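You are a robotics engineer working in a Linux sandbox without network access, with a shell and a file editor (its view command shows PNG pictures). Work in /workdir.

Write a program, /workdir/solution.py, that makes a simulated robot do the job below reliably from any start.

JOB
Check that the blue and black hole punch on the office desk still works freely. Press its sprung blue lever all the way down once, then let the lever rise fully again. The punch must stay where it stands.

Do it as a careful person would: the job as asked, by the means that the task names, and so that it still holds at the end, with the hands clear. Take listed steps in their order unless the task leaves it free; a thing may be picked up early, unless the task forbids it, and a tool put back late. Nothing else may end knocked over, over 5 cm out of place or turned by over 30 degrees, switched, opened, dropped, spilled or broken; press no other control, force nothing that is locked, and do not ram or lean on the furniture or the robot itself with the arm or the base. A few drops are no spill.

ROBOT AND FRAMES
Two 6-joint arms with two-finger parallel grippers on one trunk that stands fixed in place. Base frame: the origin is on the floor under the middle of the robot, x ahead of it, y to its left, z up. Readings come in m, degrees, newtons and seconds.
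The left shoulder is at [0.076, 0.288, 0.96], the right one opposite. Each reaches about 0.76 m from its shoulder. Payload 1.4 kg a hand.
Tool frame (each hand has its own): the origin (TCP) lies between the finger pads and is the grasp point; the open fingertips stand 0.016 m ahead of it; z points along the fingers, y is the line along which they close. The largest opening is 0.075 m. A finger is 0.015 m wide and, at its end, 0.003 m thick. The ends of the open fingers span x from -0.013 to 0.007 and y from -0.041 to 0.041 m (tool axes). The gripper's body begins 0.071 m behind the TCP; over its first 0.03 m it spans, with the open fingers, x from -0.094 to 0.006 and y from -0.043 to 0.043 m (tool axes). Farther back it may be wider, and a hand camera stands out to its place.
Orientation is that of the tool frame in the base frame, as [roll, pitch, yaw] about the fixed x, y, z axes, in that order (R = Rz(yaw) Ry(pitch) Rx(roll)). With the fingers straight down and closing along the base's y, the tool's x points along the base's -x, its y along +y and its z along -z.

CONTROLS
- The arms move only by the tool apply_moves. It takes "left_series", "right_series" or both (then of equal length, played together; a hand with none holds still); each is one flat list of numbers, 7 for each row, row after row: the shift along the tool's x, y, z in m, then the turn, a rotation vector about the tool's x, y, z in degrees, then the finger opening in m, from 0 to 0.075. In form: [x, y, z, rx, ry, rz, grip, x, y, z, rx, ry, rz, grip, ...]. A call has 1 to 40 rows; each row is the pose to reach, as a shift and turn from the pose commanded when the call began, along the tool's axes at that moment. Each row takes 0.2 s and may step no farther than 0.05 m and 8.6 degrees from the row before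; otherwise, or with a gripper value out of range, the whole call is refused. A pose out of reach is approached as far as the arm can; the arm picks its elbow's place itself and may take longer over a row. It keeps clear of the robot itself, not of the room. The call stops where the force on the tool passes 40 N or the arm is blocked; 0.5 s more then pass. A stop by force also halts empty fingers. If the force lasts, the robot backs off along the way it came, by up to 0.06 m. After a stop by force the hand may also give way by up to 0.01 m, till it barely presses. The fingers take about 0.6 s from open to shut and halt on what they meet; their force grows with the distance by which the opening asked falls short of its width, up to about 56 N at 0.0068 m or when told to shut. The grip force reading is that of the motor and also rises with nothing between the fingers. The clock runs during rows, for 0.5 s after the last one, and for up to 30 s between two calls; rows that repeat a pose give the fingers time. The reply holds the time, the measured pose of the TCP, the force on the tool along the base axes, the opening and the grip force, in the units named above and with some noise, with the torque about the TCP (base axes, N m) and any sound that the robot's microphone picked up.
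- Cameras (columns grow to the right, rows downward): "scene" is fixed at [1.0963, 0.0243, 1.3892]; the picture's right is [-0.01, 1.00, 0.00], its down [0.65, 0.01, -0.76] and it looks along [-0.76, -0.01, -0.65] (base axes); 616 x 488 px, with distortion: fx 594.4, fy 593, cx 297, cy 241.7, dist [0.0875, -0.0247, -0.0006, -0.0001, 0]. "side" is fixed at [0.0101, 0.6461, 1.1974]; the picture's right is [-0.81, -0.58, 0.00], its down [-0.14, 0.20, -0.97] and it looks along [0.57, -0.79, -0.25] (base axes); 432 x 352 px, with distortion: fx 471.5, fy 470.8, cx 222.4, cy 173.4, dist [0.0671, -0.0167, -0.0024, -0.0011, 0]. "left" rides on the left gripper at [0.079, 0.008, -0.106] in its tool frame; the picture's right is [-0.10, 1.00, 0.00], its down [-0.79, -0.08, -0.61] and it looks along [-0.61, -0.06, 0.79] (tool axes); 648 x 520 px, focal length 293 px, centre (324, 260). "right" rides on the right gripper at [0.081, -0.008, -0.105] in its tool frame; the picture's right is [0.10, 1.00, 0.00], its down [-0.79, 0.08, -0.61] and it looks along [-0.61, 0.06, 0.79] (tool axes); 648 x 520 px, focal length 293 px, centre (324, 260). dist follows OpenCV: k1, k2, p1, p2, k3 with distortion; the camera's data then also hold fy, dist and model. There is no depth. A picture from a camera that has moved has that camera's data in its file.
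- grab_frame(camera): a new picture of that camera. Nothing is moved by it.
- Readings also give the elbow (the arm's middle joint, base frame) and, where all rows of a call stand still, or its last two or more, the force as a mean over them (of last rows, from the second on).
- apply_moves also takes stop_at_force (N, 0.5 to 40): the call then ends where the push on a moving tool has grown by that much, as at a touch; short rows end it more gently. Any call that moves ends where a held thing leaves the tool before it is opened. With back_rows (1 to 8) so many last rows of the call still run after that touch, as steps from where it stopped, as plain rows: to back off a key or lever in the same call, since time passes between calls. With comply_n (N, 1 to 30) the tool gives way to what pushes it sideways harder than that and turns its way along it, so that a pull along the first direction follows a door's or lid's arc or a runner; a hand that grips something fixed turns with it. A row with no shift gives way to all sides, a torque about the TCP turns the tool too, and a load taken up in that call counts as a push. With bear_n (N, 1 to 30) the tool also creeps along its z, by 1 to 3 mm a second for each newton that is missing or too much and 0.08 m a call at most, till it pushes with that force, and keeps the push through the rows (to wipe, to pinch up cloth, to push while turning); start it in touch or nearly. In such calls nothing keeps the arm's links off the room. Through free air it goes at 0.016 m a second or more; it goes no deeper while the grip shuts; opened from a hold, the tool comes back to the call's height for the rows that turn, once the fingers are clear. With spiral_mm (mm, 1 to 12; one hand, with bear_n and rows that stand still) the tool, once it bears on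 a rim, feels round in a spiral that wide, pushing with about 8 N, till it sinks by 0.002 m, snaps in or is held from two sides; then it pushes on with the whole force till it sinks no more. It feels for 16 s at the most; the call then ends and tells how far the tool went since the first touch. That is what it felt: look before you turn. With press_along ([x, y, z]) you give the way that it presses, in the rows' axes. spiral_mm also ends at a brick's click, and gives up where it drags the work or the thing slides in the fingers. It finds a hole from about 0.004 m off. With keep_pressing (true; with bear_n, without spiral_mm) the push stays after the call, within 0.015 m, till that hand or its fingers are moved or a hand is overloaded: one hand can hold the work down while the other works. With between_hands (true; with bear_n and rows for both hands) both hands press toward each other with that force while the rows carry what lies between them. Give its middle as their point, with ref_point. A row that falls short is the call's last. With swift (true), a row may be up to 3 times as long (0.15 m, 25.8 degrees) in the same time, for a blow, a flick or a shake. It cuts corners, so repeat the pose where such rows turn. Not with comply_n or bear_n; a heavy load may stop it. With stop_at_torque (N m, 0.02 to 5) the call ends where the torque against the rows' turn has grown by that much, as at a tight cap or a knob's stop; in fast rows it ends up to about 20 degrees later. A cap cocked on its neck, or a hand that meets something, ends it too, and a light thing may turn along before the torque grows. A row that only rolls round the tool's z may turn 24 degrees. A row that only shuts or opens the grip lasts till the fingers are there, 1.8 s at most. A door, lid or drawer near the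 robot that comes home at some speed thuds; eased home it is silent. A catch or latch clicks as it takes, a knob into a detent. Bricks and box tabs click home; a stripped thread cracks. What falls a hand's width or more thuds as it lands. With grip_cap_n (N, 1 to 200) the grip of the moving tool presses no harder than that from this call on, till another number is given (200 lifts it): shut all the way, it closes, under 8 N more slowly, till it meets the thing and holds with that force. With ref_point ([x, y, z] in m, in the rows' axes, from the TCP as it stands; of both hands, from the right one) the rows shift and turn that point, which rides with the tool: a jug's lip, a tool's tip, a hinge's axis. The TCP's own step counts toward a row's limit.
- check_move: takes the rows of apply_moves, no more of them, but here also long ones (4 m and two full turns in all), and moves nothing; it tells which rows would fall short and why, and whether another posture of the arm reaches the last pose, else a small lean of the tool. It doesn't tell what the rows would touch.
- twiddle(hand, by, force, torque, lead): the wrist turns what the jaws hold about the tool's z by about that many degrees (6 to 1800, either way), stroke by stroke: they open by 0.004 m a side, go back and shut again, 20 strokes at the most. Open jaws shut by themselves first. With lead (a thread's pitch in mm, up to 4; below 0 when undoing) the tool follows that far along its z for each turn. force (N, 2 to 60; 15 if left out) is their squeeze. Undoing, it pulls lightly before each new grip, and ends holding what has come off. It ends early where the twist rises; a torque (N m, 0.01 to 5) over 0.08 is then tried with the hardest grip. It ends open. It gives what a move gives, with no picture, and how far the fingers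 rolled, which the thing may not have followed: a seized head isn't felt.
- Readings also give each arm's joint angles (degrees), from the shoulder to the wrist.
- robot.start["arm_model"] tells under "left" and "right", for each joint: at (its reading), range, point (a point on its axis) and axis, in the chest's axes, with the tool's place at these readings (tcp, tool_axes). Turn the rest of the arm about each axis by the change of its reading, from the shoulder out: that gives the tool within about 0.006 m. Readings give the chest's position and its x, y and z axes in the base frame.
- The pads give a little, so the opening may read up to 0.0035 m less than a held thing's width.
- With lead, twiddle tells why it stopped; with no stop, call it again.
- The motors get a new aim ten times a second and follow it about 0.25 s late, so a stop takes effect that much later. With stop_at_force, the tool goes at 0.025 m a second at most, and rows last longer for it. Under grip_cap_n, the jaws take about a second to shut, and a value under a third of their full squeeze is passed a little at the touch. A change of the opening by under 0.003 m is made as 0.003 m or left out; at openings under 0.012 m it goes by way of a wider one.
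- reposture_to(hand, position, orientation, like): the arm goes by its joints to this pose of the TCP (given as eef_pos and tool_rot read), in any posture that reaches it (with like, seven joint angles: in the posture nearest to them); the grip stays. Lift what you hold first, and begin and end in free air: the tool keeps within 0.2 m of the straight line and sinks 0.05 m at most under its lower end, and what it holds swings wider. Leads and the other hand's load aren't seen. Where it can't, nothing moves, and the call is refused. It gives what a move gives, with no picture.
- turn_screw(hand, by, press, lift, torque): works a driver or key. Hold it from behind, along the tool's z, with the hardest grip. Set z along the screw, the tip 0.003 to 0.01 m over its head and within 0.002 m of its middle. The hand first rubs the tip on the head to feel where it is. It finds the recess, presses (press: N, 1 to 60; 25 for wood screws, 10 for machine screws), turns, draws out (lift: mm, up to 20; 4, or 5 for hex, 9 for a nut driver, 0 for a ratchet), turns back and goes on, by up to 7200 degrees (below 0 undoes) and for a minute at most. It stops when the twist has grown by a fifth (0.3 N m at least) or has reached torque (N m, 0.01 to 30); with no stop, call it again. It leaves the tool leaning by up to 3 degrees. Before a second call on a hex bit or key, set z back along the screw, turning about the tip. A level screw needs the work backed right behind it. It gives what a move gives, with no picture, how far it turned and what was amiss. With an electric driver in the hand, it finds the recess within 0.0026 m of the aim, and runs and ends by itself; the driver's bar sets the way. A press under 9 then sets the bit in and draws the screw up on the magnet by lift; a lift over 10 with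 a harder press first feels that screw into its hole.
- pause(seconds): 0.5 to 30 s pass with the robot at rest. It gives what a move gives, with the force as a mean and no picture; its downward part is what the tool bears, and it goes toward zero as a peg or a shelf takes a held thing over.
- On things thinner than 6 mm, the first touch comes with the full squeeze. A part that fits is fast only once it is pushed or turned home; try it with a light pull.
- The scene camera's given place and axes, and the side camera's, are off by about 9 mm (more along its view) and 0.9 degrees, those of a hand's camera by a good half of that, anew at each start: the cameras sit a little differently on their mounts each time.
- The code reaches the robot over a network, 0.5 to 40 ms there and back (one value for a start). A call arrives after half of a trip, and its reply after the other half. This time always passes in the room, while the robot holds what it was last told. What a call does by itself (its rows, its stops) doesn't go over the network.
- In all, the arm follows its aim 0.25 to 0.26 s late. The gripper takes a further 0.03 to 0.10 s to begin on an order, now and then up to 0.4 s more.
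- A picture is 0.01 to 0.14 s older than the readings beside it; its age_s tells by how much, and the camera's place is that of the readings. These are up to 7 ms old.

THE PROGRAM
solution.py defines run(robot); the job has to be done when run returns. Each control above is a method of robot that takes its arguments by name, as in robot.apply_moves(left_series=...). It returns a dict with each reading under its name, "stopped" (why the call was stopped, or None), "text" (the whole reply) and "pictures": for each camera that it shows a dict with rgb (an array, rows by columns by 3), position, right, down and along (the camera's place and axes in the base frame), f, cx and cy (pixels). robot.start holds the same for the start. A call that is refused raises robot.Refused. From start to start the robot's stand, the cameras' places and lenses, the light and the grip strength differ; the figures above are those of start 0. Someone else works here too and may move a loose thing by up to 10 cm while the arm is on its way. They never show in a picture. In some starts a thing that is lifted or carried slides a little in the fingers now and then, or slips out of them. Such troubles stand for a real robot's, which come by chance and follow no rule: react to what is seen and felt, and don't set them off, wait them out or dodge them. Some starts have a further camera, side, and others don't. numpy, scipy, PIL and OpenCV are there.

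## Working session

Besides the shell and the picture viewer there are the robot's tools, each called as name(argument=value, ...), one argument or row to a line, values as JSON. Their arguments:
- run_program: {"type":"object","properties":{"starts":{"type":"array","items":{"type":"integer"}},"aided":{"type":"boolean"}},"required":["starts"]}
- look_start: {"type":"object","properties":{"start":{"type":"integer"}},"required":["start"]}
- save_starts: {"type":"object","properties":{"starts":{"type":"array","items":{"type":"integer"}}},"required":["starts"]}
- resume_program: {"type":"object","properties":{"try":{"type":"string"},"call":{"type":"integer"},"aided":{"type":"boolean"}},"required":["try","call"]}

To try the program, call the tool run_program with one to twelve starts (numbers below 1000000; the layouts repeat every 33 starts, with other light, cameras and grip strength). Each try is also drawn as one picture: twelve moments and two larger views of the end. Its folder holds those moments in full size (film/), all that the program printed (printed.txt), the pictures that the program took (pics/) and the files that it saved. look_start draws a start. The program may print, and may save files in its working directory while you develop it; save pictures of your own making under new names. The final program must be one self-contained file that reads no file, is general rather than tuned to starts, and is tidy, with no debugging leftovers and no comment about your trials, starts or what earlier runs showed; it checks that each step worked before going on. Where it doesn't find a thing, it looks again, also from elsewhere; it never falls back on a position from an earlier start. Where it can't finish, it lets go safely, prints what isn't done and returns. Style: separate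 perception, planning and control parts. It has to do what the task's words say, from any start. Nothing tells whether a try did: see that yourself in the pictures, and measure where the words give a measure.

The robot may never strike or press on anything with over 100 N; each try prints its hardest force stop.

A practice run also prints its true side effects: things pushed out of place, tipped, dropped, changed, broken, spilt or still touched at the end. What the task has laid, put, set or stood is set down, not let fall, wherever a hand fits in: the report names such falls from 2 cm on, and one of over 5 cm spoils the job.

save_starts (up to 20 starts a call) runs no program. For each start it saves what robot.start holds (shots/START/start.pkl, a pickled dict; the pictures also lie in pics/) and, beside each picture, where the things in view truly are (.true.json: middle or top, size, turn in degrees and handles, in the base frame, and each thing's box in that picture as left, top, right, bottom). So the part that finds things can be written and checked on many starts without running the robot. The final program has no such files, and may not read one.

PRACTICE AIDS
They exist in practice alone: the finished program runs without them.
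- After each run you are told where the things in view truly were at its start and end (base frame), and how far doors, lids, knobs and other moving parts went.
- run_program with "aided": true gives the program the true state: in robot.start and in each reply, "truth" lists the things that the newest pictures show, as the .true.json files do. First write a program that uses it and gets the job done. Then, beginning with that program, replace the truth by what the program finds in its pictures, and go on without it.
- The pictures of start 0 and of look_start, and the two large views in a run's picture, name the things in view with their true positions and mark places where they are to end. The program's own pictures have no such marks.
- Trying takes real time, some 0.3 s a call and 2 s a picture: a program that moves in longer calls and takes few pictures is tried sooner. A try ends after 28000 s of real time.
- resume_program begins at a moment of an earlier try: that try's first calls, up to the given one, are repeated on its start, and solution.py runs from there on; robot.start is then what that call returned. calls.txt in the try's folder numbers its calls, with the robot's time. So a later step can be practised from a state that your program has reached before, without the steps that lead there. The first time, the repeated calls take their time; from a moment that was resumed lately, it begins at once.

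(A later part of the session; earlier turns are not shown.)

run_program(
  starts=[99,100,101,102,103,104,105,106,107,108,109,110],
)

```text
start 99: the program ran to its end; ended at 51 s after 34 calls; force stops 0; side effects: none; picture: runs/016_start99/film.png
truly, at the start (base frame, m): hole punch lever middle [0.746, 0.081, 0.808], turned to -0.0 degrees (shut 0.0, open 16.0)
truly, at the end (base frame, m): hole punch lever middle [0.746, 0.081, 0.808], turned to -0.0 degrees (shut 0.0, open 16.0)
truly, parts that move: hole punch lever turns from 0 (shut) to 16 (open) degrees: -0 at the start, -0 to 16 on the way, -0 at the end
Done: the lever went down to its stop and rose fully again; the punch stayed in place.

start 100: the program ran to its end; ended at 52 s after 36 calls; force stops 0; side effects: none; picture: runs/016_start100/film.png
truly, at the start (base frame, m): hole punch lever middle [0.675, 0.011, 0.808], turned to -0.0 degrees (shut 0.0, open 16.0)
truly, at the end (base frame, m): hole punch lever middle [0.675, 0.011, 0.808], turned to -0.0 degrees (shut 0.0, open 16.0)
truly, parts that move: hole punch lever turns from 0 (shut) to 16 (open) degrees: -0 at the start, -0 to 16 on the way, -0 at the end
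Done: the lever went down to its stop and rose fully again; the punch stayed in place.

start 101: the program ran to its end; ended at 47 s after 34 calls; force stops 0; side effects: none; picture: runs/016_start101/film.png
truly, at the start (base frame, m): hole punch lever middle [0.71, 0.046, 0.808], turned to -0.0 degrees (shut 0.0, open 16.0)
truly, at the end (base frame, m): hole punch lever middle [0.71, 0.046, 0.808], turned to -0.0 degrees (shut 0.0, open 16.0)
truly, parts that move: hole punch lever turns from 0 (shut) to 16 (open) degrees: -0 at the start, -0 to 16 on the way, -0 at the end
Done: the lever went down to its stop and rose fully again; the punch stayed in place.

start 102: the program ran to its end; ended at 48 s after 32 calls; force stops 0; side effects: none; picture: runs/016_start102/film.png
truly, at the start (base frame, m): hole punch lever middle [0.746, 0.081, 0.808], turned to -0.0 degrees (shut 0.0, open 16.0)
truly, at the end (base frame, m): hole punch lever middle [0.746, 0.081, 0.808], turned to -0.0 degrees (shut 0.0, open 16.0)
truly, parts that move: hole punch lever turns from 0 (shut) to 16 (open) degrees: -0 at the start, -0 to 16 on the way, -0 at the end
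Done: the lever went down to its stop and rose fully again; the punch stayed in place.

start 103: the program ran to its end; ended at 57 s after 36 calls; force stops 0; side effects: none; picture: runs/016_start103/film.png
truly, at the start (base frame, m): hole punch lever middle [0.675, 0.011, 0.808], turned to -0.0 degrees (shut 0.0, open 16.0); safe ok key middle [0.283, 0.512, 1.016], slid to -0.0 (shut 0.0, open 0.003); safe nine key middle [0.283, 0.512, 1.044], slid to -0.0 (shut 0.0, open 0.003); safe six key middle [0.283, 0.512, 1.072], slid to -0.0 (shut 0.0, open 0.003); safe three key middle [0.283, 0.512, 1.1], slid to -0.0 (shut 0.0, open 0.003)
truly, at the end (base frame, m): hole punch lever middle [0.675, 0.011, 0.808], turned to -0.0 degrees (shut 0.0, open 16.0); safe ok key middle [0.283, 0.512, 1.016], slid to -0.0 (shut 0.0, open 0.003); safe nine key middle [0.283, 0.512, 1.044], slid to -0.0 (shut 0.0, open 0.003); safe six key middle [0.283, 0.512, 1.072], slid to -0.0 (shut 0.0, open 0.003); safe three key middle [0.283, 0.512, 1.1], slid to -0.0 (shut 0.0, open 0.003)
truly, parts that move: hole punch lever turns from 0 (shut) to 16 (open) degrees: -0 at the start, -0 to 16 on the way, -0 at the end; safe ok key slides from 0 (shut) to 3 (open) mm: -0 at the start, -0 to -0 on the way, -0 at the end; safe nine key slides from 0 (shut) to 3 (open) mm: -0 at the start, -0 to -0 on the way, -0 at the end; safe six key slides from 0 (shut) to 3 (open) mm: -0 at the start, -0 to -0 on the way, -0 at the end; safe three key slides from 0 (shut) to 3 (open) mm: -0 at the start, -0 to -0 on the way, -0 at the end
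Done: the lever went down to its stop and rose fully again; the punch stayed in place.

start 104: the program ran to its end; ended at 53 s after 34 calls; force stops 0; side effects: none; picture: runs/016_start104/film.png
truly, at the start (base frame, m): hole punch lever middle [0.71, 0.046, 0.808], turned to -0.0 degrees (shut 0.0, open 16.0); safe ok key middle [0.318, 0.547, 1.016], slid to -0.0 (shut 0.0, open 0.003); safe nine key middle [0.318, 0.547, 1.044], slid to -0.0 (shut 0.0, open 0.003); safe six key middle [0.318, 0.547, 1.072], slid to -0.0 (shut 0.0, open 0.003); safe three key middle [0.318, 0.547, 1.1], slid to -0.0 (shut 0.0, open 0.003); safe zero key middle [0.299, 0.567, 1.016], slid to -0.0 (shut 0.0, open 0.003); safe two key middle [0.299, 0.567, 1.1], slid to -0.0 (shut 0.0, open 0.003)
truly, at the end (base frame, m): hole punch lever middle [0.71, 0.046, 0.808], turned to -0.0 degrees (shut 0.0, open 16.0); safe ok key middle [0.318, 0.547, 1.016], slid to -0.0 (shut 0.0, open 0.003); safe nine key middle [0.318, 0.547, 1.044], slid to -0.0 (shut 0.0, open 0.003); safe six key middle [0.318, 0.547, 1.072], slid to -0.0 (shut 0.0, open 0.003); safe three key middle [0.318, 0.547, 1.1], slid to -0.0 (shut 0.0, open 0.003); safe zero key middle [0.299, 0.567, 1.016], slid to -0.0 (shut 0.0, open 0.003); safe two key middle [0.299, 0.567, 1.1], slid to -0.0 (shut 0.0, open 0.003)
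truly, parts that move: hole punch lever turns from 0 (shut) to 16 (open) degrees: -0 at the start, -0 to 16 on the way, -0 at the end; safe ok key slides from 0 (shut) to 3 (open) mm: -0 at the start, -0 to -0 on the way, -0 at the end; safe nine key slides from 0 (shut) to 3 (open) mm: -0 at the start, -0 to -0 on the way, -0 at the end; safe six key slides from 0 (shut) to 3 (open) mm: -0 at the start, -0 to -0 on the way, -0 at the end; safe three key slides from 0 (shut) to 3 (open) mm: -0 at the start, -0 to -0 on the way, -0 at the end; safe zero key slides from 0 (shut) to 3 (open) mm: -0 at the start, -0 to -0 on the way, -0 at the end; safe two key slides from 0 (shut) to 3 (open) mm: -0 at the start, -0 to -0 on the way, -0 at the end
Done: the lever went down to its stop and rose fully again; the punch stayed in place.

start 105: the program ran to its end; ended at 51 s after 34 calls; force stops 0; side effects: none; picture: runs/016_start105/film.png
truly, at the start (base frame, m): hole punch lever middle [0.746, 0.081, 0.808], turned to -0.0 degrees (shut 0.0, open 16.0); safe ok key middle [0.354, 0.583, 1.016], slid to -0.0 (shut 0.0, open 0.003); safe nine key middle [0.354, 0.583, 1.044], slid to -0.0 (shut 0.0, open 0.003); safe six key middle [0.354, 0.583, 1.072], slid to -0.0 (shut 0.0, open 0.003); safe three key middle [0.354, 0.583, 1.1], slid to -0.0 (shut 0.0, open 0.003); safe zero key middle [0.334, 0.603, 1.016], slid to -0.0 (shut 0.0, open 0.003); safe eight key middle [0.334, 0.603, 1.044], slid to -0.0 (shut 0.0, open 0.003); safe five key middle [0.334, 0.603, 1.072], slid to -0.0 (shut 0.0, open 0.003); safe two key middle [0.334, 0.603, 1.1], slid to -0.0 (shut 0.0, open 0.003); safe clear key middle [0.314, 0.622, 1.016],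 slid to -0.0 (shut 0.0, open 0.003); safe seven key middle [0.314, 0.622, 1.044], slid to -0.0 (shut 0.0, open 0.003); safe four key middle [0.314, 0.622, 1.072], slid to -0.0 (shut 0.0, open 0.003); safe one key middle [0.314, 0.622, 1.1], slid to -0.0 (shut 0.0, open 0.003)
truly, at the end (base frame, m): hole punch lever middle [0.746, 0.081, 0.808], turned to -0.0 degrees (shut 0.0, open 16.0); safe ok key middle [0.354, 0.583, 1.016], slid to -0.0 (shut 0.0, open 0.003); safe nine key middle [0.354, 0.583, 1.044], slid to -0.0 (shut 0.0, open 0.003); safe six key middle [0.354, 0.583, 1.072], slid to -0.0 (shut 0.0, open 0.003); safe three key middle [0.354, 0.583, 1.1], slid to -0.0 (shut 0.0, open 0.003); safe zero key middle [0.334, 0.603, 1.016], slid to -0.0 (shut 0.0, open 0.003); safe eight key middle [0.334, 0.603, 1.044], slid to -0.0 (shut 0.0, open 0.003); safe five key middle [0.334, 0.603, 1.072], slid to -0.0 (shut 0.0, open 0.003); safe two key middle [0.334, 0.603, 1.1], slid to -0.0 (shut 0.0, open 0.003); safe clear key middle [0.314, 0.622, 1.016], slid to -0.0 (shut 0.0, open 0.003); safe seven key middle [0.314, 0.622, 1.044], slid to -0.0 (shut 0.0, open 0.003); safe four key middle [0.314, 0.622, 1.072], slid to -0.0 (shut 0.0, open 0.003); safe one key middle [0.314, 0.622, 1.1], slid to -0.0 (shut 0.0, open 0.003)
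truly, parts that move: hole punch lever turns from 0 (shut) to 16 (open) degrees: -0 at the start, -0 to 16 on the way, -0 at the end; safe ok key slides from 0 (shut) to 3 (open) mm: -0 at the start, -0 to -0 on the way, -0 at the end; safe nine key slides from 0 (shut) to 3 (open) mm: -0 at the start, -0 to -0 on the way, -0 at the end; safe six key slides from 0 (shut) to 3 (open) mm: -0 at the start, -0 to -0 on the way, -0 at the end; safe three key slides from 0 (shut) to 3 (open) mm: -0 at the start, -0 to -0 on the way, -0 at the end; safe zero key slides from 0 (shut) to 3 (open) mm: -0 at the start, -0 to -0 on the way, -0 at the end; safe eight key slides from 0 (shut) to 3 (open) mm: -0 at the start, -0 to -0 on the way, -0 at the end; safe five key slides from 0 (shut) to 3 (open) mm: -0 at the start, -0 to -0 on the way, -0 at the end
Done: the lever went down to its stop and rose fully again; the punch stayed in place.

start 106: the program ran to its end; ended at 62 s after 40 calls; force stops 0; side effects: none; picture: runs/016_start106/film.png
truly, at the start (base frame, m): hole punch lever middle [0.675, 0.011, 0.808], turned to -0.0 degrees (shut 0.0, open 16.0); safe ok key middle [0.283, 0.512, 1.016], slid to -0.0 (shut 0.0, open 0.003); safe nine key middle [0.283, 0.512, 1.044], slid to -0.0 (shut 0.0, open 0.003); safe six key middle [0.283, 0.512, 1.072], slid to -0.0 (shut 0.0, open 0.003); safe three key middle [0.283, 0.512, 1.1], slid to -0.0 (shut 0.0, open 0.003); hole punch middle [0.682, 0.018, 0.769], turned -45.0 degrees
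truly, at the end (base frame, m): hole punch lever middle [0.675, 0.011, 0.808], turned to -0.0 degrees (shut 0.0, open 16.0); safe ok key middle [0.283, 0.512, 1.016], slid to -0.0 (shut 0.0, open 0.003); safe nine key middle [0.283, 0.512, 1.044], slid to -0.0 (shut 0.0, open 0.003); safe six key middle [0.283, 0.512, 1.072], slid to -0.0 (shut 0.0, open 0.003); safe three key middle [0.283, 0.512, 1.1], slid to -0.0 (shut 0.0, open 0.003); hole punch middle [0.683, 0.018, 0.769], turned -45.0 degrees
truly, parts that move: hole punch lever turns from 0 (shut) to 16 (open) degrees: -0 at the start, -0 to 16 on the way, -0 at the end; safe ok key slides from 0 (shut) to 3 (open) mm: -0 at the start, -0 to -0 on the way, -0 at the end; safe nine key slides from 0 (shut) to 3 (open) mm: -0 at the start, -0 to -0 on the way, -0 at the end; safe six key slides from 0 (shut) to 3 (open) mm: -0 at the start, -0 to -0 on the way, -0 at the end; safe three key slides from 0 (shut) to 3 (open) mm: -0 at the start, -0 to -0 on the way, -0 at the end
Done: the lever went down to its stop and rose fully again; the punch stayed in place.

start 107: the program ran to its end; ended at 53 s after 34 calls; force stops 0; side effects: none; picture: runs/016_start107/film.png
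truly, at the start (base frame, m): hole punch lever middle [0.71, 0.046, 0.808], turned to -0.0 degrees (shut 0.0, open 16.0); safe nine key middle [0.318, 0.547, 1.044], slid to -0.0 (shut 0.0, open 0.003); safe ok key middle [0.318, 0.547, 1.016], slid to -0.0 (shut 0.0, open 0.003); safe six key middle [0.318, 0.547, 1.072], slid to -0.0 (shut 0.0, open 0.003); safe three key middle [0.318, 0.547, 1.1], slid to -0.0 (shut 0.0, open 0.003); safe eight key middle [0.299, 0.567, 1.044], slid to -0.0 (shut 0.0, open 0.003); safe zero key middle [0.299, 0.567, 1.016], slid to -0.0 (shut 0.0, open 0.003); safe five key middle [0.299, 0.567, 1.072], slid to -0.0 (shut 0.0, open 0.003); safe two key middle [0.299, 0.567, 1.1], slid to -0.0 (shut 0.0, open 0.003)
truly, at the end (base frame, m): hole punch lever middle [0.71, 0.046, 0.808], turned to -0.0 degrees (shut 0.0, open 16.0); safe nine key middle [0.318, 0.547, 1.044], slid to -0.0 (shut 0.0, open 0.003); safe ok key middle [0.318, 0.547, 1.016], slid to -0.0 (shut 0.0, open 0.003); safe six key middle [0.318, 0.547, 1.072], slid to -0.0 (shut 0.0, open 0.003); safe three key middle [0.318, 0.547, 1.1], slid to -0.0 (shut 0.0, open 0.003); safe eight key middle [0.299, 0.567, 1.044], slid to -0.0 (shut 0.0, open 0.003); safe zero key middle [0.299, 0.567, 1.016], slid to -0.0 (shut 0.0, open 0.003); safe five key middle [0.299, 0.567, 1.072], slid to -0.0 (shut 0.0, open 0.003); safe two key middle [0.299, 0.567, 1.1], slid to -0.0 (shut 0.0, open 0.003)
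truly, parts that move: hole punch lever turns from 0 (shut) to 16 (open) degrees: -0 at the start, -0 to 16 on the way, -0 at the end; safe nine key slides from 0 (shut) to 3 (open) mm: -0 at the start, -0 to -0 on the way, -0 at the end; safe ok key slides from 0 (shut) to 3 (open) mm: -0 at the start, -0 to -0 on the way, -0 at the end; safe six key slides from 0 (shut) to 3 (open) mm: -0 at the start, -0 to -0 on the way, -0 at the end; safe three key slides from 0 (shut) to 3 (open) mm: -0 at the start, -0 to -0 on the way, -0 at the end; safe eight key slides from 0 (shut) to 3 (open) mm: -0 at the start, -0 to -0 on the way, -0 at the end; safe zero key slides from 0 (shut) to 3 (open) mm: -0 at the start, -0 to -0 on the way, -0 at the end; safe five key slides from 0 (shut) to 3 (open) mm: -0 at the start, -0 to -0 on the way, -0 at the end
Done: the lever went down to its stop and rose fully again; the punch stayed in place.

start 108: the program ran to its end; ended at 53 s after 34 calls; force stops 0; side effects: none; picture: runs/016_start108/film.png
truly, at the start (base frame, m): hole punch lever middle [0.746, 0.081, 0.808], turned to -0.0 degrees (shut 0.0, open 16.0); safe ok key middle [0.354, 0.583, 1.016], slid to -0.0 (shut 0.0, open 0.003); safe nine key middle [0.354, 0.583, 1.044], slid to -0.0 (shut 0.0, open 0.003); safe six key middle [0.354, 0.583, 1.072], slid to -0.0 (shut 0.0, open 0.003); safe three key middle [0.354, 0.583, 1.1], slid to -0.0 (shut 0.0, open 0.003)
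truly, at the end (base frame, m): hole punch lever middle [0.746, 0.081, 0.808], turned to -0.0 degrees (shut 0.0, open 16.0); safe ok key middle [0.354, 0.583, 1.016], slid to -0.0 (shut 0.0, open 0.003); safe nine key middle [0.354, 0.583, 1.044], slid to -0.0 (shut 0.0, open 0.003); safe six key middle [0.354, 0.583, 1.072], slid to -0.0 (shut 0.0, open 0.003); safe three key middle [0.354, 0.583, 1.1], slid to -0.0 (shut 0.0, open 0.003)
truly, parts that move: hole punch lever turns from 0 (shut) to 16 (open) degrees: -0 at the start, -0 to 16 on the way, -0 at the end; safe ok key slides from 0 (shut) to 3 (open) mm: -0 at the start, -0 to -0 on the way, -0 at the end; safe nine key slides from 0 (shut) to 3 (open) mm: -0 at the start, -0 to -0 on the way, -0 at the end; safe six key slides from 0 (shut) to 3 (open) mm: -0 at the start, -0 to -0 on the way, -0 at the end; safe three key slides from 0 (shut) to 3 (open) mm: -0 at the start, -0 to -0 on the way, -0 at the end
Done: the lever went down to its stop and rose fully again; the punch stayed in place.

start 109: the program ran to its end; ended at 60 s after 38 calls; force stops 0; side effects: none; picture: runs/016_start109/film.png
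truly, at the start (base frame, m): hole punch lever middle [0.675, 0.01, 0.808], turned to -0.0 degrees (shut 0.0, open 16.0); safe ok key middle [0.283, 0.512, 1.016], slid to -0.0 (shut 0.0, open 0.003); safe nine key middle [0.283, 0.512, 1.044], slid to -0.0 (shut 0.0, open 0.003); safe six key middle [0.283, 0.512, 1.072], slid to -0.0 (shut 0.0, open 0.003); safe three key middle [0.283, 0.512, 1.1], slid to -0.0 (shut 0.0, open 0.003); safe zero key middle [0.263, 0.532, 1.016], slid to -0.0 (shut 0.0, open 0.003); safe eight key middle [0.263, 0.532, 1.044], slid to -0.0 (shut 0.0, open 0.003); safe five key middle [0.263, 0.532, 1.072], slid to -0.0 (shut 0.0, open 0.003); safe two key middle [0.263, 0.532, 1.1], slid to -0.0 (shut 0.0, open 0.003); safe clear key middle [0.243, 0.552, 1.016], slid to -0.0 (shut 0.0, open 0.003); safe seven key middle [0.243, 0.552, 1.044], slid to -0.0 (shut 0.0, open 0.003); safe four key middle [0.243, 0.552, 1.072], slid to -0.0 (shut 0.0, open 0.003); safe one key middle [0.243, 0.552, 1.1], slid to -0.0 (shut 0.0, open 0.003)
truly, at the end (base frame, m): hole punch lever middle [0.675, 0.01, 0.808], turned to -0.0 degrees (shut 0.0, open 16.0); safe ok key middle [0.283, 0.512, 1.016], slid to -0.0 (shut 0.0, open 0.003); safe nine key middle [0.283, 0.512, 1.044], slid to -0.0 (shut 0.0, open 0.003); safe six key middle [0.283, 0.512, 1.072], slid to -0.0 (shut 0.0, open 0.003); safe three key middle [0.283, 0.512, 1.1], slid to -0.0 (shut 0.0, open 0.003); safe zero key middle [0.263, 0.532, 1.016], slid to -0.0 (shut 0.0, open 0.003); safe eight key middle [0.263, 0.532, 1.044], slid to -0.0 (shut 0.0, open 0.003); safe five key middle [0.263, 0.532, 1.072], slid to -0.0 (shut 0.0, open 0.003); safe two key middle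 [0.263, 0.532, 1.1], slid to -0.0 (shut 0.0, open 0.003); safe clear key middle [0.243, 0.552, 1.016], slid to -0.0 (shut 0.0, open 0.003); safe seven key middle [0.243, 0.552, 1.044], slid to -0.0 (shut 0.0, open 0.003); safe four key middle [0.243, 0.552, 1.072], slid to -0.0 (shut 0.0, open 0.003); safe one key middle [0.243, 0.552, 1.1], slid to -0.0 (shut 0.0, open 0.003)
truly, parts that move: hole punch lever turns from 0 (shut) to 16 (open) degrees: -0 at the start, -0 to 16 on the way, -0 at the end; safe ok key slides from 0 (shut) to 3 (open) mm: -0 at the start, -0 to -0 on the way, -0 at the end; safe nine key slides from 0 (shut) to 3 (open) mm: -0 at the start, -0 to -0 on the way, -0 at the end; safe six key slides from 0 (shut) to 3 (open) mm: -0 at the start, -0 to -0 on the way, -0 at the end; safe three key slides from 0 (shut) to 3 (open) mm: -0 at the start, -0 to -0 on the way, -0 at the end; safe zero key slides from 0 (shut) to 3 (open) mm: -0 at the start, -0 to -0 on the way, -0 at the end; safe eight key slides from 0 (shut) to 3 (open) mm: -0 at the start, -0 to -0 on the way, -0 at the end; safe five key slides from 0 (shut) to 3 (open) mm: -0 at the start, -0 to -0 on the way, -0 at the end
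Done: the lever went down to its stop and rose fully again; the punch stayed in place.

start 110: the program ran to its end; ended at 68 s after 40 calls; force stops 0; side effects: none; picture: runs/016_start110/film.png
truly, at the start (base frame, m): hole punch lever middle [0.71, 0.046, 0.808], turned to -0.0 degrees (shut 0.0, open 16.0); safe ok key middle [0.318, 0.548, 1.016], slid to -0.0 (shut 0.0, open 0.003); safe nine key middle [0.318, 0.548, 1.044], slid to -0.0 (shut 0.0, open 0.003); safe six key middle [0.318, 0.548, 1.072], slid to -0.0 (shut 0.0, open 0.003); safe three key middle [0.318, 0.548, 1.1], slid to -0.0 (shut 0.0, open 0.003); safe zero key middle [0.298, 0.567, 1.016], slid to -0.0 (shut 0.0, open 0.003); safe eight key middle [0.298, 0.567, 1.044], slid to -0.0 (shut 0.0, open 0.003); safe five key middle [0.298, 0.567, 1.072], slid to -0.0 (shut 0.0, open 0.003); safe two key middle [0.298, 0.567, 1.1], slid to -0.0 (shut 0.0, open 0.003); safe clear key middle [0.279, 0.587, 1.016], slid to -0.0 (shut 0.0, open 0.003); safe seven key middle [0.279, 0.587, 1.044], slid to -0.0 (shut 0.0, open 0.003)
truly, at the end (base frame, m): hole punch lever middle [0.71, 0.046, 0.808], turned to -0.0 degrees (shut 0.0, open 16.0); safe ok key middle [0.318, 0.548, 1.016], slid to -0.0 (shut 0.0, open 0.003); safe nine key middle [0.318, 0.548, 1.044], slid to -0.0 (shut 0.0, open 0.003); safe six key middle [0.318, 0.548, 1.072], slid to -0.0 (shut 0.0, open 0.003); safe three key middle [0.318, 0.548, 1.1], slid to -0.0 (shut 0.0, open 0.003); safe zero key middle [0.298, 0.567, 1.016], slid to -0.0 (shut 0.0, open 0.003); safe eight key middle [0.298, 0.567, 1.044], slid to -0.0 (shut 0.0, open 0.003); safe five key middle [0.298,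 0.567, 1.072], slid to -0.0 (shut 0.0, open 0.003); safe two key middle [0.298, 0.567, 1.1], slid to -0.0 (shut 0.0, open 0.003); safe clear key middle [0.279, 0.587, 1.016], slid to -0.0 (shut 0.0, open 0.003); safe seven key middle [0.279, 0.587, 1.044], slid to -0.0 (shut 0.0, open 0.003)
truly, parts that move: hole punch lever turns from 0 (shut) to 16 (open) degrees: -0 at the start, -0 to 16 on the way, -0 at the end; safe ok key slides from 0 (shut) to 3 (open) mm: -0 at the start, -0 to -0 on the way, -0 at the end; safe nine key slides from 0 (shut) to 3 (open) mm: -0 at the start, -0 to -0 on the way, -0 at the end; safe six key slides from 0 (shut) to 3 (open) mm: -0 at the start, -0 to -0 on the way, -0 at the end; safe three key slides from 0 (shut) to 3 (open) mm: -0 at the start, -0 to -0 on the way, -0 at the end; safe zero key slides from 0 (shut) to 3 (open) mm: -0 at the start, -0 to -0 on the way, -0 at the end; safe eight key slides from 0 (shut) to 3 (open) mm: -0 at the start, -0 to -0 on the way, -0 at the end; safe five key slides from 0 (shut) to 3 (open) mm: -0 at the start, -0 to -0 on the way, -0 at the end
Done: the lever went down to its stop and rose fully again; the punch stayed in place.
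```

View /workdir/runs/016_start110/film.png

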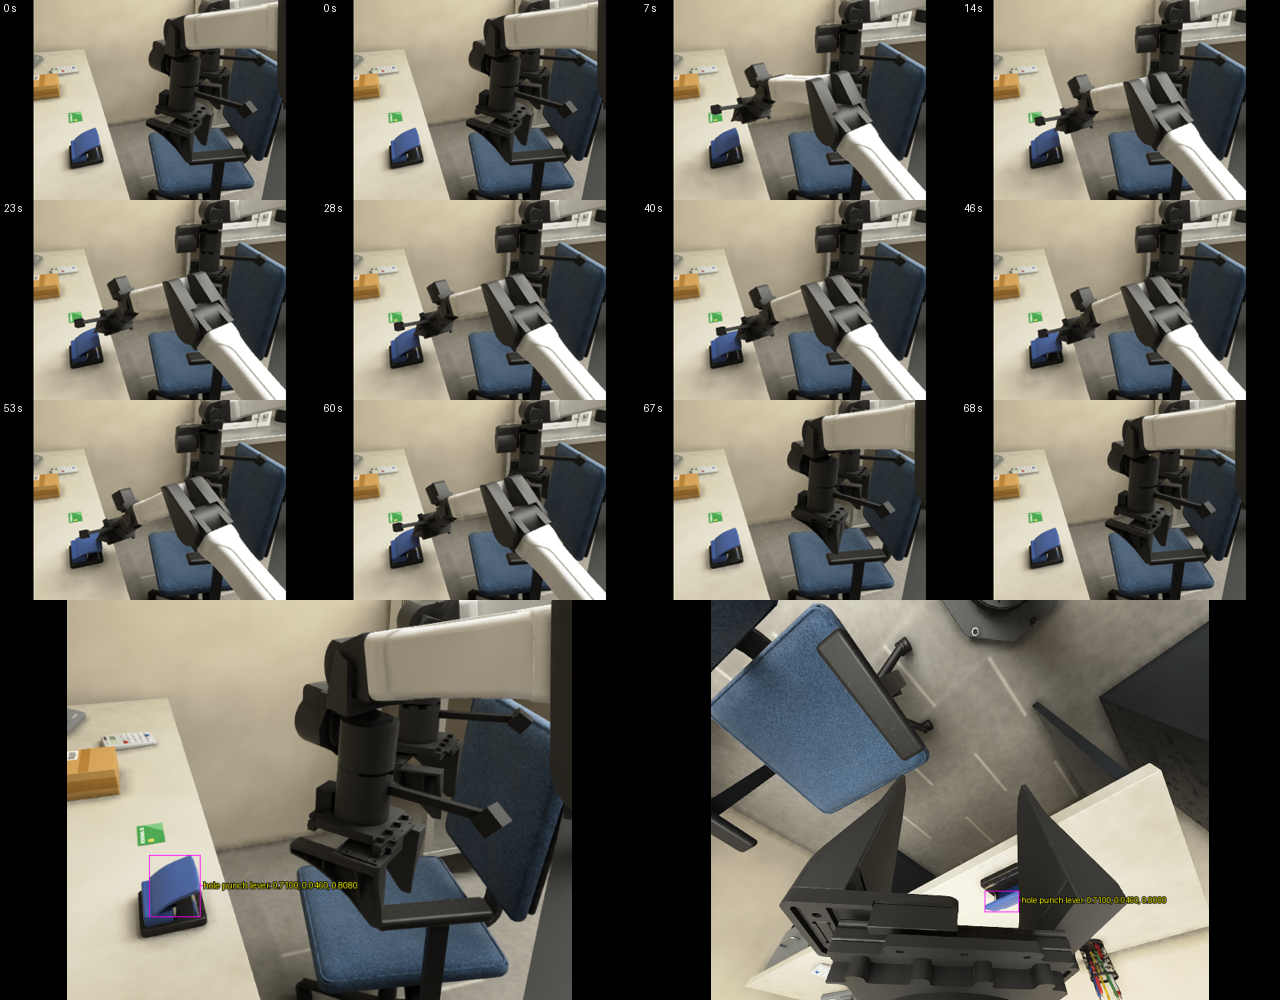

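```bash
cd /workdir && cat runs/016_start110/calls.txt | tr '\n' ';'; echo; for d in runs/016_*; do echo $d $(ls $d/pics | grep -c side.png) $(cat $d/printed.txt | wc -l); done
```

```text
1 0.1 s grab_frame;2 0.6 s grab_frame;3 2.7 s reposture_to;4 2.7 s grab_frame;5 6.5 s apply_moves;6 6.5 s grab_frame;7 9.6 s apply_moves;8 9.6 s grab_frame;9 14.1 s apply_moves;10 14.1 s grab_frame;11 18.6 s apply_moves;12 18.6 s grab_frame;13 23.0 s apply_moves;14 23.0 s grab_frame;15 23.9 s grab_frame;16 26.5 s apply_moves;17 28.1 s apply_moves;18 28.1 s grab_frame;19 30.9 s apply_moves;20 30.9 s grab_frame;21 33.8 s apply_moves;22 33.8 s grab_frame;23 36.5 s apply_moves;24 36.5 s grab_frame;25 39.5 s apply_moves;26 39.6 s grab_frame;27 42.6 s apply_moves;28 42.6 s grab_frame;29 45.6 s apply_moves;30 45.6 s grab_frame;31 48.0 s apply_moves;32 48.0 s grab_frame;33 53.5 s apply_moves;34 53.5 s grab_frame;35 60.3 s apply_moves;36 62.1 s apply_moves;37 62.1 s grab_frame;38 65.1 s apply_moves;39 66.5 s reposture_to;40 68.1 s apply_moves;
runs/016_start100 2 1
runs/016_start101 2 1
runs/016_start102 2 1
runs/016_start103 2 1
runs/016_start104 2 1
runs/016_start105 2 1
runs/016_start106 2 1
runs/016_start107 2 1
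runs/016_start108 2 1
runs/016_start109 2 1
runs/016_start110 2 1
runs/016_start99 2 1
```

run_program(
  starts=[1234,5021,20777,48113,90001,133337,250004,391212,505050,677771,812345,999983],
)

```text
start 1234: the program ran to its end; ended at 51 s after 34 calls; force stops 0; side effects: none; picture: runs/017_start1234/film.png
truly, at the start (base frame, m): hole punch lever middle [0.675, 0.01, 0.808], turned to -0.0 degrees (shut 0.0, open 16.0); safe ok key middle [0.283, 0.512, 1.016], slid to -0.0 (shut 0.0, open 0.003); safe nine key middle [0.283, 0.512, 1.044], slid to -0.0 (shut 0.0, open 0.003); hole punch middle [0.682, 0.018, 0.769], turned -45.0 degrees
truly, at the end (base frame, m): hole punch lever middle [0.675, 0.01, 0.808], turned to -0.0 degrees (shut 0.0, open 16.0); safe ok key middle [0.283, 0.512, 1.016], slid to -0.0 (shut 0.0, open 0.003); safe nine key middle [0.283, 0.512, 1.044], slid to -0.0 (shut 0.0, open 0.003); hole punch middle [0.683, 0.018, 0.769], turned -45.0 degrees
truly, parts that move: hole punch lever turns from 0 (shut) to 16 (open) degrees: -0 at the start, -0 to 16 on the way, -0 at the end; safe ok key slides from 0 (shut) to 3 (open) mm: -0 at the start, -0 to -0 on the way, -0 at the end; safe nine key slides from 0 (shut) to 3 (open) mm: -0 at the start, -0 to -0 on the way, -0 at the end
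Done: the lever went down to its stop and rose fully again; the punch stayed in place.

start 5021: the program ran to its end; ended at 59 s after 34 calls; force stops 0; side effects: none; picture: runs/017_start5021/film.png
truly, at the start (base frame, m): hole punch lever middle [0.71, 0.046, 0.808], turned to -0.0 degrees (shut 0.0, open 16.0)
truly, at the end (base frame, m): hole punch lever middle [0.71, 0.046, 0.808], turned to -0.0 degrees (shut 0.0, open 16.0)
truly, parts that move: hole punch lever turns from 0 (shut) to 16 (open) degrees: -0 at the start, -0 to 16 on the way, -0 at the end
Done: the lever went down to its stop and rose fully again; the punch stayed in place.

start 20777: the program ran to its end; ended at 60 s after 36 calls; force stops 0; side effects: none; picture: runs/017_start20777/film.png
truly, at the start (base frame, m): hole punch lever middle [0.71, 0.046, 0.808], turned to -0.0 degrees (shut 0.0, open 16.0); safe ok key middle [0.318, 0.547, 1.016], slid to -0.0 (shut 0.0, open 0.003)
truly, at the end (base frame, m): hole punch lever middle [0.71, 0.046, 0.808], turned to -0.0 degrees (shut 0.0, open 16.0); safe ok key middle [0.318, 0.547, 1.016], slid to -0.0 (shut 0.0, open 0.003)
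truly, parts that move: hole punch lever turns from 0 (shut) to 16 (open) degrees: -0 at the start, -0 to 16 on the way, -0 at the end; safe ok key slides from 0 (shut) to 3 (open) mm: -0 at the start, -0 to -0 on the way, -0 at the end
Done: the lever went down to its stop and rose fully again; the punch stayed in place.

start 48113: the program ran to its end; ended at 57 s after 34 calls; force stops 0; side effects: none; picture: runs/017_start48113/film.png
truly, at the start (base frame, m): hole punch lever middle [0.71, 0.046, 0.808], turned to -0.0 degrees (shut 0.0, open 16.0); safe ok key middle [0.318, 0.548, 1.016], slid to -0.0 (shut 0.0, open 0.003); safe nine key middle [0.318, 0.548, 1.044], slid to -0.0 (shut 0.0, open 0.003); safe six key middle [0.318, 0.548, 1.072], slid to -0.0 (shut 0.0, open 0.003); safe three key middle [0.318, 0.548, 1.1], slid to -0.0 (shut 0.0, open 0.003)
truly, at the end (base frame, m): hole punch lever middle [0.71, 0.046, 0.808], turned to -0.0 degrees (shut 0.0, open 16.0); safe ok key middle [0.318, 0.548, 1.016], slid to -0.0 (shut 0.0, open 0.003); safe nine key middle [0.318, 0.548, 1.044], slid to -0.0 (shut 0.0, open 0.003); safe six key middle [0.318, 0.548, 1.072], slid to -0.0 (shut 0.0, open 0.003); safe three key middle [0.318, 0.548, 1.1], slid to -0.0 (shut 0.0, open 0.003)
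truly, parts that move: hole punch lever turns from 0 (shut) to 16 (open) degrees: -0 at the start, -0 to 16 on the way, -0 at the end; safe ok key slides from 0 (shut) to 3 (open) mm: -0 at the start, -0 to -0 on the way, -0 at the end; safe nine key slides from 0 (shut) to 3 (open) mm: -0 at the start, -0 to -0 on the way, -0 at the end; safe six key slides from 0 (shut) to 3 (open) mm: -0 at the start, -0 to -0 on the way, -0 at the end; safe three key slides from 0 (shut) to 3 (open) mm: -0 at the start, -0 to -0 on the way, -0 at the end
Done: the lever went down to its stop and rose fully again; the punch stayed in place.

start 90001: the program ran to its end; ended at 57 s after 36 calls; force stops 0; side effects: none; picture: runs/017_start90001/film.png
truly, at the start (base frame, m): hole punch lever middle [0.675, 0.011, 0.808], turned to -0.0 degrees (shut 0.0, open 16.0); safe ok key middle [0.283, 0.512, 1.016], slid to -0.0 (shut 0.0, open 0.003); safe nine key middle [0.283, 0.512, 1.044], slid to -0.0 (shut 0.0, open 0.003); safe six key middle [0.283, 0.512, 1.072], slid to -0.0 (shut 0.0, open 0.003); safe three key middle [0.283, 0.512, 1.1], slid to -0.0 (shut 0.0, open 0.003); safe zero key middle [0.263, 0.532, 1.016], slid to -0.0 (shut 0.0, open 0.003); safe eight key middle [0.263, 0.532, 1.044], slid to -0.0 (shut 0.0, open 0.003); safe five key middle [0.263, 0.532, 1.072], slid to -0.0 (shut 0.0, open 0.003); safe two key middle [0.263, 0.532, 1.1], slid to -0.0 (shut 0.0, open 0.003); safe clear key middle [0.243, 0.552, 1.016], slid to -0.0 (shut 0.0, open 0.003); safe seven key middle [0.243, 0.552, 1.044], slid to -0.0 (shut 0.0, open 0.003); safe four key middle [0.243, 0.552, 1.072], slid to -0.0 (shut 0.0, open 0.003); safe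 one key middle [0.243, 0.552, 1.1], slid to -0.0 (shut 0.0, open 0.003); hole punch middle [0.682, 0.018, 0.769], turned -45.0 degrees
truly, at the end (base frame, m): hole punch lever middle [0.675, 0.011, 0.808], turned to -0.0 degrees (shut 0.0, open 16.0); safe ok key middle [0.283, 0.512, 1.016], slid to -0.0 (shut 0.0, open 0.003); safe nine key middle [0.283, 0.512, 1.044], slid to -0.0 (shut 0.0, open 0.003); safe six key middle [0.283, 0.512, 1.072], slid to -0.0 (shut 0.0, open 0.003); safe three key middle [0.283, 0.512, 1.1], slid to -0.0 (shut 0.0, open 0.003); safe zero key middle [0.263, 0.532, 1.016], slid to -0.0 (shut 0.0, open 0.003); safe eight key middle [0.263, 0.532, 1.044], slid to -0.0 (shut 0.0, open 0.003); safe five key middle [0.263, 0.532, 1.072], slid to -0.0 (shut 0.0, open 0.003); safe two key middle [0.263, 0.532, 1.1], slid to -0.0 (shut 0.0, open 0.003); safe clear key middle [0.243, 0.552, 1.016], slid to -0.0 (shut 0.0, open 0.003); safe seven key middle [0.243, 0.552, 1.044], slid to -0.0 (shut 0.0, open 0.003); safe four key middle [0.243, 0.552, 1.072], slid to -0.0 (shut 0.0, open 0.003); safe one key middle [0.243, 0.552, 1.1], slid to -0.0 (shut 0.0, open 0.003); hole punch middle [0.682, 0.018, 0.769], turned -45.0 degrees
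truly, parts that move: hole punch lever turns from 0 (shut) to 16 (open) degrees: -0 at the start, -0 to 16 on the way, -0 at the end; safe ok key slides from 0 (shut) to 3 (open) mm: -0 at the start, -0 to -0 on the way, -0 at the end; safe nine key slides from 0 (shut) to 3 (open) mm: -0 at the start, -0 to -0 on the way, -0 at the end; safe six key slides from 0 (shut) to 3 (open) mm: -0 at the start, -0 to -0 on the way, -0 at the end; safe three key slides from 0 (shut) to 3 (open) mm: -0 at the start, -0 to -0 on the way, -0 at the end; safe zero key slides from 0 (shut) to 3 (open) mm: -0 at the start, -0 to -0 on the way, -0 at the end; safe eight key slides from 0 (shut) to 3 (open) mm: -0 at the start, -0 to -0 on the way, -0 at the end; safe five key slides from 0 (shut) to 3 (open) mm: -0 at the start, -0 to -0 on the way, -0 at the end
Done: the lever went down to its stop and rose fully again; the punch stayed in place.

start 133337: the program ran to its end; ended at 66 s after 44 calls; force stops 0; side effects: none; picture: runs/017_start133337/film.png
truly, at the start (base frame, m): hole punch lever middle [0.71, 0.046, 0.808], turned to -0.0 degrees (shut 0.0, open 16.0); safe ok key middle [0.318, 0.548, 1.016], slid to -0.0 (shut 0.0, open 0.003); safe nine key middle [0.318, 0.548, 1.044], slid to -0.0 (shut 0.0, open 0.003); safe six key middle [0.318, 0.548, 1.072], slid to -0.0 (shut 0.0, open 0.003); safe three key middle [0.318, 0.548, 1.1], slid to -0.0 (shut 0.0, open 0.003)
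truly, at the end (base frame, m): hole punch lever middle [0.71, 0.046, 0.808], turned to -0.0 degrees (shut 0.0, open 16.0); safe ok key middle [0.318, 0.548, 1.016], slid to -0.0 (shut 0.0, open 0.003); safe nine key middle [0.318, 0.548, 1.044], slid to -0.0 (shut 0.0, open 0.003); safe six key middle [0.318, 0.548, 1.072], slid to -0.0 (shut 0.0, open 0.003); safe three key middle [0.318, 0.548, 1.1], slid to -0.0 (shut 0.0, open 0.003)
truly, parts that move: hole punch lever turns from 0 (shut) to 16 (open) degrees: -0 at the start, -0 to 16 on the way, -0 at the end; safe ok key slides from 0 (shut) to 3 (open) mm: -0 at the start, -0 to -0 on the way, -0 at the end; safe nine key slides from 0 (shut) to 3 (open) mm: -0 at the start, -0 to -0 on the way, -0 at the end; safe six key slides from 0 (shut) to 3 (open) mm: -0 at the start, -0 to -0 on the way, -0 at the end; safe three key slides from 0 (shut) to 3 (open) mm: -0 at the start, -0 to -0 on the way, -0 at the end
Attempt broken off: the punch is no longer under the hand.
Done: the lever went down to its stop and rose fully again; the punch stayed in place.

start 250004: the program ran to its end; ended at 58 s after 34 calls; force stops 0; side effects: none; picture: runs/017_start250004/film.png
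truly, at the start (base frame, m): hole punch lever middle [0.71, 0.046, 0.808], turned to -0.0 degrees (shut 0.0, open 16.0); safe ok key middle [0.318, 0.547, 1.016], slid to -0.0 (shut 0.0, open 0.003); safe nine key middle [0.318, 0.547, 1.044], slid to -0.0 (shut 0.0, open 0.003); safe six key middle [0.318, 0.547, 1.072], slid to -0.0 (shut 0.0, open 0.003); safe three key middle [0.318, 0.547, 1.1], slid to -0.0 (shut 0.0, open 0.003); safe zero key middle [0.299, 0.567, 1.016], slid to -0.0 (shut 0.0, open 0.003); safe eight key middle [0.299, 0.567, 1.044], slid to -0.0 (shut 0.0, open 0.003); safe five key middle [0.299, 0.567, 1.072], slid to -0.0 (shut 0.0, open 0.003); safe two key middle [0.299, 0.567, 1.1], slid to -0.0 (shut 0.0, open 0.003)
truly, at the end (base frame, m): hole punch lever middle [0.71, 0.046, 0.808], turned to -0.0 degrees (shut 0.0, open 16.0); safe ok key middle [0.318, 0.547, 1.016], slid to -0.0 (shut 0.0, open 0.003); safe nine key middle [0.318, 0.547, 1.044], slid to -0.0 (shut 0.0, open 0.003); safe six key middle [0.318, 0.547, 1.072], slid to -0.0 (shut 0.0, open 0.003); safe three key middle [0.318, 0.547, 1.1], slid to -0.0 (shut 0.0, open 0.003); safe zero key middle [0.299, 0.567, 1.016], slid to -0.0 (shut 0.0, open 0.003); safe eight key middle [0.299, 0.567, 1.044], slid to -0.0 (shut 0.0, open 0.003); safe five key middle [0.299, 0.567, 1.072], slid to -0.0 (shut 0.0, open 0.003); safe two key middle [0.299, 0.567, 1.1], slid to -0.0 (shut 0.0, open 0.003)
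truly, parts that move: hole punch lever turns from 0 (shut) to 16 (open) degrees: -0 at the start, -0 to 16 on the way, -0 at the end; safe ok key slides from 0 (shut) to 3 (open) mm: -0 at the start, -0 to -0 on the way, -0 at the end; safe nine key slides from 0 (shut) to 3 (open) mm: -0 at the start, -0 to -0 on the way, -0 at the end; safe six key slides from 0 (shut) to 3 (open) mm: -0 at the start, -0 to -0 on the way, -0 at the end; safe three key slides from 0 (shut) to 3 (open) mm: -0 at the start, -0 to -0 on the way, -0 at the end; safe zero key slides from 0 (shut) to 3 (open) mm: -0 at the start, -0 to -0 on the way, -0 at the end; safe eight key slides from 0 (shut) to 3 (open) mm: -0 at the start, -0 to -0 on the way, -0 at the end; safe five key slides from 0 (shut) to 3 (open) mm: -0 at the start, -0 to -0 on the way, -0 at the end
Done: the lever went down to its stop and rose fully again; the punch stayed in place.

start 391212: the program ran to its end; ended at 58 s after 34 calls; force stops 0; side effects: none; picture: runs/017_start391212/film.png
truly, at the start (base frame, m): hole punch lever middle [0.71, 0.046, 0.808], turned to -0.0 degrees (shut 0.0, open 16.0); safe ok key middle [0.318, 0.548, 1.016], slid to -0.0 (shut 0.0, open 0.003); safe nine key middle [0.318, 0.548, 1.044], slid to -0.0 (shut 0.0, open 0.003); safe six key middle [0.318, 0.548, 1.072], slid to -0.0 (shut 0.0, open 0.003)
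truly, at the end (base frame, m): hole punch lever middle [0.71, 0.046, 0.808], turned to -0.0 degrees (shut 0.0, open 16.0); safe ok key middle [0.318, 0.548, 1.016], slid to -0.0 (shut 0.0, open 0.003); safe nine key middle [0.318, 0.548, 1.044], slid to -0.0 (shut 0.0, open 0.003); safe six key middle [0.318, 0.548, 1.072], slid to -0.0 (shut 0.0, open 0.003); safe three key middle [0.318, 0.548, 1.1], slid to -0.0 (shut 0.0, open 0.003)
truly, parts that move: hole punch lever turns from 0 (shut) to 16 (open) degrees: -0 at the start, -0 to 16 on the way, -0 at the end; safe ok key slides from 0 (shut) to 3 (open) mm: -0 at the start, -0 to -0 on the way, -0 at the end; safe nine key slides from 0 (shut) to 3 (open) mm: -0 at the start, -0 to -0 on the way, -0 at the end; safe six key slides from 0 (shut) to 3 (open) mm: -0 at the start, -0 to -0 on the way, -0 at the end; safe three key slides from 0 (shut) to 3 (open) mm: -0 at the start, -0 to -0 on the way, -0 at the end
Done: the lever went down to its stop and rose fully again; the punch stayed in place.

start 505050: the program ran to its end; ended at 58 s after 36 calls; force stops 0; side effects: none; picture: runs/017_start505050/film.png
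truly, at the start (base frame, m): hole punch lever middle [0.675, 0.01, 0.808], turned to -0.0 degrees (shut 0.0, open 16.0)
truly, at the end (base frame, m): hole punch lever middle [0.675, 0.01, 0.808], turned to -0.0 degrees (shut 0.0, open 16.0)
truly, parts that move: hole punch lever turns from 0 (shut) to 16 (open) degrees: -0 at the start, -0 to 16 on the way, -0 at the end
Done: the lever went down to its stop and rose fully again; the punch stayed in place.

start 677771: the program ran to its end; ended at 51 s after 32 calls; force stops 0; side effects: none; picture: runs/017_start677771/film.png
truly, at the start (base frame, m): hole punch lever middle [0.71, 0.046, 0.808], turned to -0.0 degrees (shut 0.0, open 16.0)
truly, at the end (base frame, m): hole punch lever middle [0.71, 0.046, 0.808], turned to -0.0 degrees (shut 0.0, open 16.0); safe six key middle [0.318, 0.548, 1.072], slid to -0.0 (shut 0.0, open 0.003)
truly, parts that move: hole punch lever turns from 0 (shut) to 16 (open) degrees: -0 at the start, -0 to 16 on the way, -0 at the end; safe six key slides from 0 (shut) to 3 (open) mm: -0 at the start, -0 to -0 on the way, -0 at the end
Done: the lever went down to its stop and rose fully again; the punch stayed in place.

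start 812345: the program ran to its end; ended at 57 s after 34 calls; force stops 0; side effects: none; picture: runs/017_start812345/film.png
truly, at the start (base frame, m): hole punch lever middle [0.71, 0.046, 0.808], turned to -0.0 degrees (shut 0.0, open 16.0)
truly, at the end (base frame, m): hole punch lever middle [0.71, 0.046, 0.808], turned to -0.0 degrees (shut 0.0, open 16.0)
truly, parts that move: hole punch lever turns from 0 (shut) to 16 (open) degrees: -0 at the start, -0 to 16 on the way, -0 at the end
Done: the lever went down to its stop and rose fully again; the punch stayed in place.

start 999983: the program ran to its end; ended at 50 s after 32 calls; force stops 0; side effects: none; picture: runs/017_start999983/film.png
truly, at the start (base frame, m): hole punch lever middle [0.71, 0.046, 0.808], turned to -0.0 degrees (shut 0.0, open 16.0); safe ok key middle [0.318, 0.548, 1.016], slid to -0.0 (shut 0.0, open 0.003); safe nine key middle [0.318, 0.548, 1.044], slid to -0.0 (shut 0.0, open 0.003); safe six key middle [0.318, 0.548, 1.072], slid to -0.0 (shut 0.0, open 0.003); safe three key middle [0.318, 0.548, 1.1], slid to -0.0 (shut 0.0, open 0.003)
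truly, at the end (base frame, m): hole punch lever middle [0.71, 0.046, 0.808], turned to -0.0 degrees (shut 0.0, open 16.0); safe ok key middle [0.318, 0.548, 1.016], slid to -0.0 (shut 0.0, open 0.003); safe nine key middle [0.318, 0.548, 1.044], slid to -0.0 (shut 0.0, open 0.003); safe six key middle [0.318, 0.548, 1.072], slid to -0.0 (shut 0.0, open 0.003); safe three key middle [0.318, 0.548, 1.1], slid to -0.0 (shut 0.0, open 0.003)
truly, parts that move: hole punch lever turns from 0 (shut) to 16 (open) degrees: -0 at the start, -0 to 16 on the way, -0 at the end; safe ok key slides from 0 (shut) to 3 (open) mm: -0 at the start, -0 to -0 on the way, -0 at the end; safe nine key slides from 0 (shut) to 3 (open) mm: -0 at the start, -0 to -0 on the way, -0 at the end; safe six key slides from 0 (shut) to 3 (open) mm: -0 at the start, -0 to -0 on the way, -0 at the end; safe three key slides from 0 (shut) to 3 (open) mm: -0 at the start, -0 to -0 on the way, -0 at the end
Done: the lever went down to its stop and rose fully again; the punch stayed in place.
```

```bash
cd /workdir && cat runs/017_start133337/calls.txt | tr '\n' ';'; echo; ls runs/017_start133337/pics | grep png | tr '\n' ' '; cat runs/017_start133337/pics/004_left.json; cat dev.py | head -60
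```

```text
1 0.1 s grab_frame;2 0.8 s grab_frame;3 3.3 s reposture_to;4 3.3 s grab_frame;5 7.1 s apply_moves;6 7.2 s grab_frame;7 7.9 s grab_frame;8 10.6 s apply_moves;9 12.1 s reposture_to;10 13.8 s apply_moves;11 13.9 s grab_frame;12 14.5 s grab_frame;13 17.0 s reposture_to;14 17.1 s grab_frame;15 21.0 s apply_moves;16 21.0 s grab_frame;17 24.0 s apply_moves;18 24.0 s grab_frame;19 24.8 s grab_frame;20 27.1 s apply_moves;21 28.7 s apply_moves;22 28.7 s grab_frame;23 31.8 s apply_moves;24 31.9 s grab_frame;25 34.9 s apply_moves;26 35.0 s grab_frame;27 37.9 s apply_moves;28 38.0 s grab_frame;29 41.0 s apply_moves;30 41.0 s grab_frame;31 44.1 s apply_moves;32 44.2 s grab_frame;33 46.9 s apply_moves;34 46.9 s grab_frame;35 49.5 s apply_moves;36 49.6 s grab_frame;37 51.7 s apply_moves;38 51.8 s grab_frame;39 59.0 s apply_moves;40 60.7 s apply_moves;41 60.8 s grab_frame;42 63.4 s apply_moves;43 64.9 s reposture_to;44 66.4 s apply_moves;
000_left.png 000_right.png 000_scene.png 000_side.png 001_scene.png 002_side.png 004_left.png 007_left.png 008_left.png 013_scene.png 014_side.png 016_left.png 019_left.png 021_left.png 022_left.png 026_left.png 028_left.png 031_left.png 033_left.png 036_left.png 038_left.png 041_left.png 043_left.png 045_left.png 049_left.png {"position": [0.5942, 0.1953, 1.0774], "right": [0.5465, -0.3409, 0.7649], "down": [-0.789, -0.5158, 0.3337], "along": [0.2809, -0.786, -0.5508], "f": 292.7, "cx": 324.0, "cy": 260.0, "age_s": 0.033}import json, cv2, numpy as np, pickle, time, re
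from core import *
def load(path):
    c=json.load(open(path[:-4]+'.json')); c['rgb']=cv2.imread(path)[:,:,::-1]; return c
def truth(st):
    t=[t for t in json.load(open(f'shots/{st%33}/pics/000_scene.true.json'))['things'] if t['name']=='hole punch lever'][0]
    return np.array([t['pivot'][0]-.0217,t['pivot'][1]-.0217,.75,0,0,np.radians(225),0])
MOUNT={}
for hand in ('left','right'):
    s=pickle.load(open('shots/0/start.pkl','rb')); p=s['pictures'][hand]; R=Rotation.from_euler('xyz',s[hand+'_tool_rot'],degrees=True).as_matrix()
    MOUNT[hand]=(R.T@(p['position']-s[hand+'_eef_pos']),np.array([p['right'],p['down'],p['along']])@R)
def tool_of(c,hand='left'):
    t,A=MOUNT[hand]; R=np.array([c['right'],c['down'],c['along']]).T@A; return np.array(c['position'])-R@t,R
def draw(v,p,size=400,text='',zoom=True):
    im=(255*(v.rgb[:,:,::-1]/255.)**.7).astype(np.uint8)
    cv2.drawContours(im,cv2.findContours((~v.visible).astype(np.uint8),0,1)[0],-1,(255,0,255),1)
    if p is None: im=cv2.resize(im,(size,size))
    else:
        px=v.project(p.corners()); a=np.clip(px,0,im.shape[1::-1]); cen=(a.max(0)+a.min(0))/2; k=size/(np.ptp(a,axis=0).max()*1.15)
        A=np.array([[k,0,size/2-k*cen[0]],[0,k,size/2-k*cen[1]]]); im=cv2.warpAffine(im,A,(size,size),flags=cv2.INTER_CUBIC)
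        s=outline(v,p)
        for q,b in zip(along_edges(px,s),s[:,5]): cv2.circle(im,tuple((q*k+A[:,2]).round().astype(int).tolist()),1,(0,255,255) if b else (0,0,255),-1)
    cv2.putText(im,text,(4,size-8),0,.55,(0,255,0),2); return im
def sheet(T,path='pics/a.png',n=4):
    while len(T)%n: T.append(T[0]*0)
    cv2.imwrite(path,np.vstack([np.hstack(T[i:i+n]) for i in range(0,len(T),n)]))
def err(p,st):
    d=p.state-truth(st); d[5]=(d[5]+np.pi)%(2*np.pi)-np.pi; return f"{p.score:.2f} {(d[:3]*1000).round().astype(int)} {np.degrees(d[3:6]).round().astype(int)}"
```

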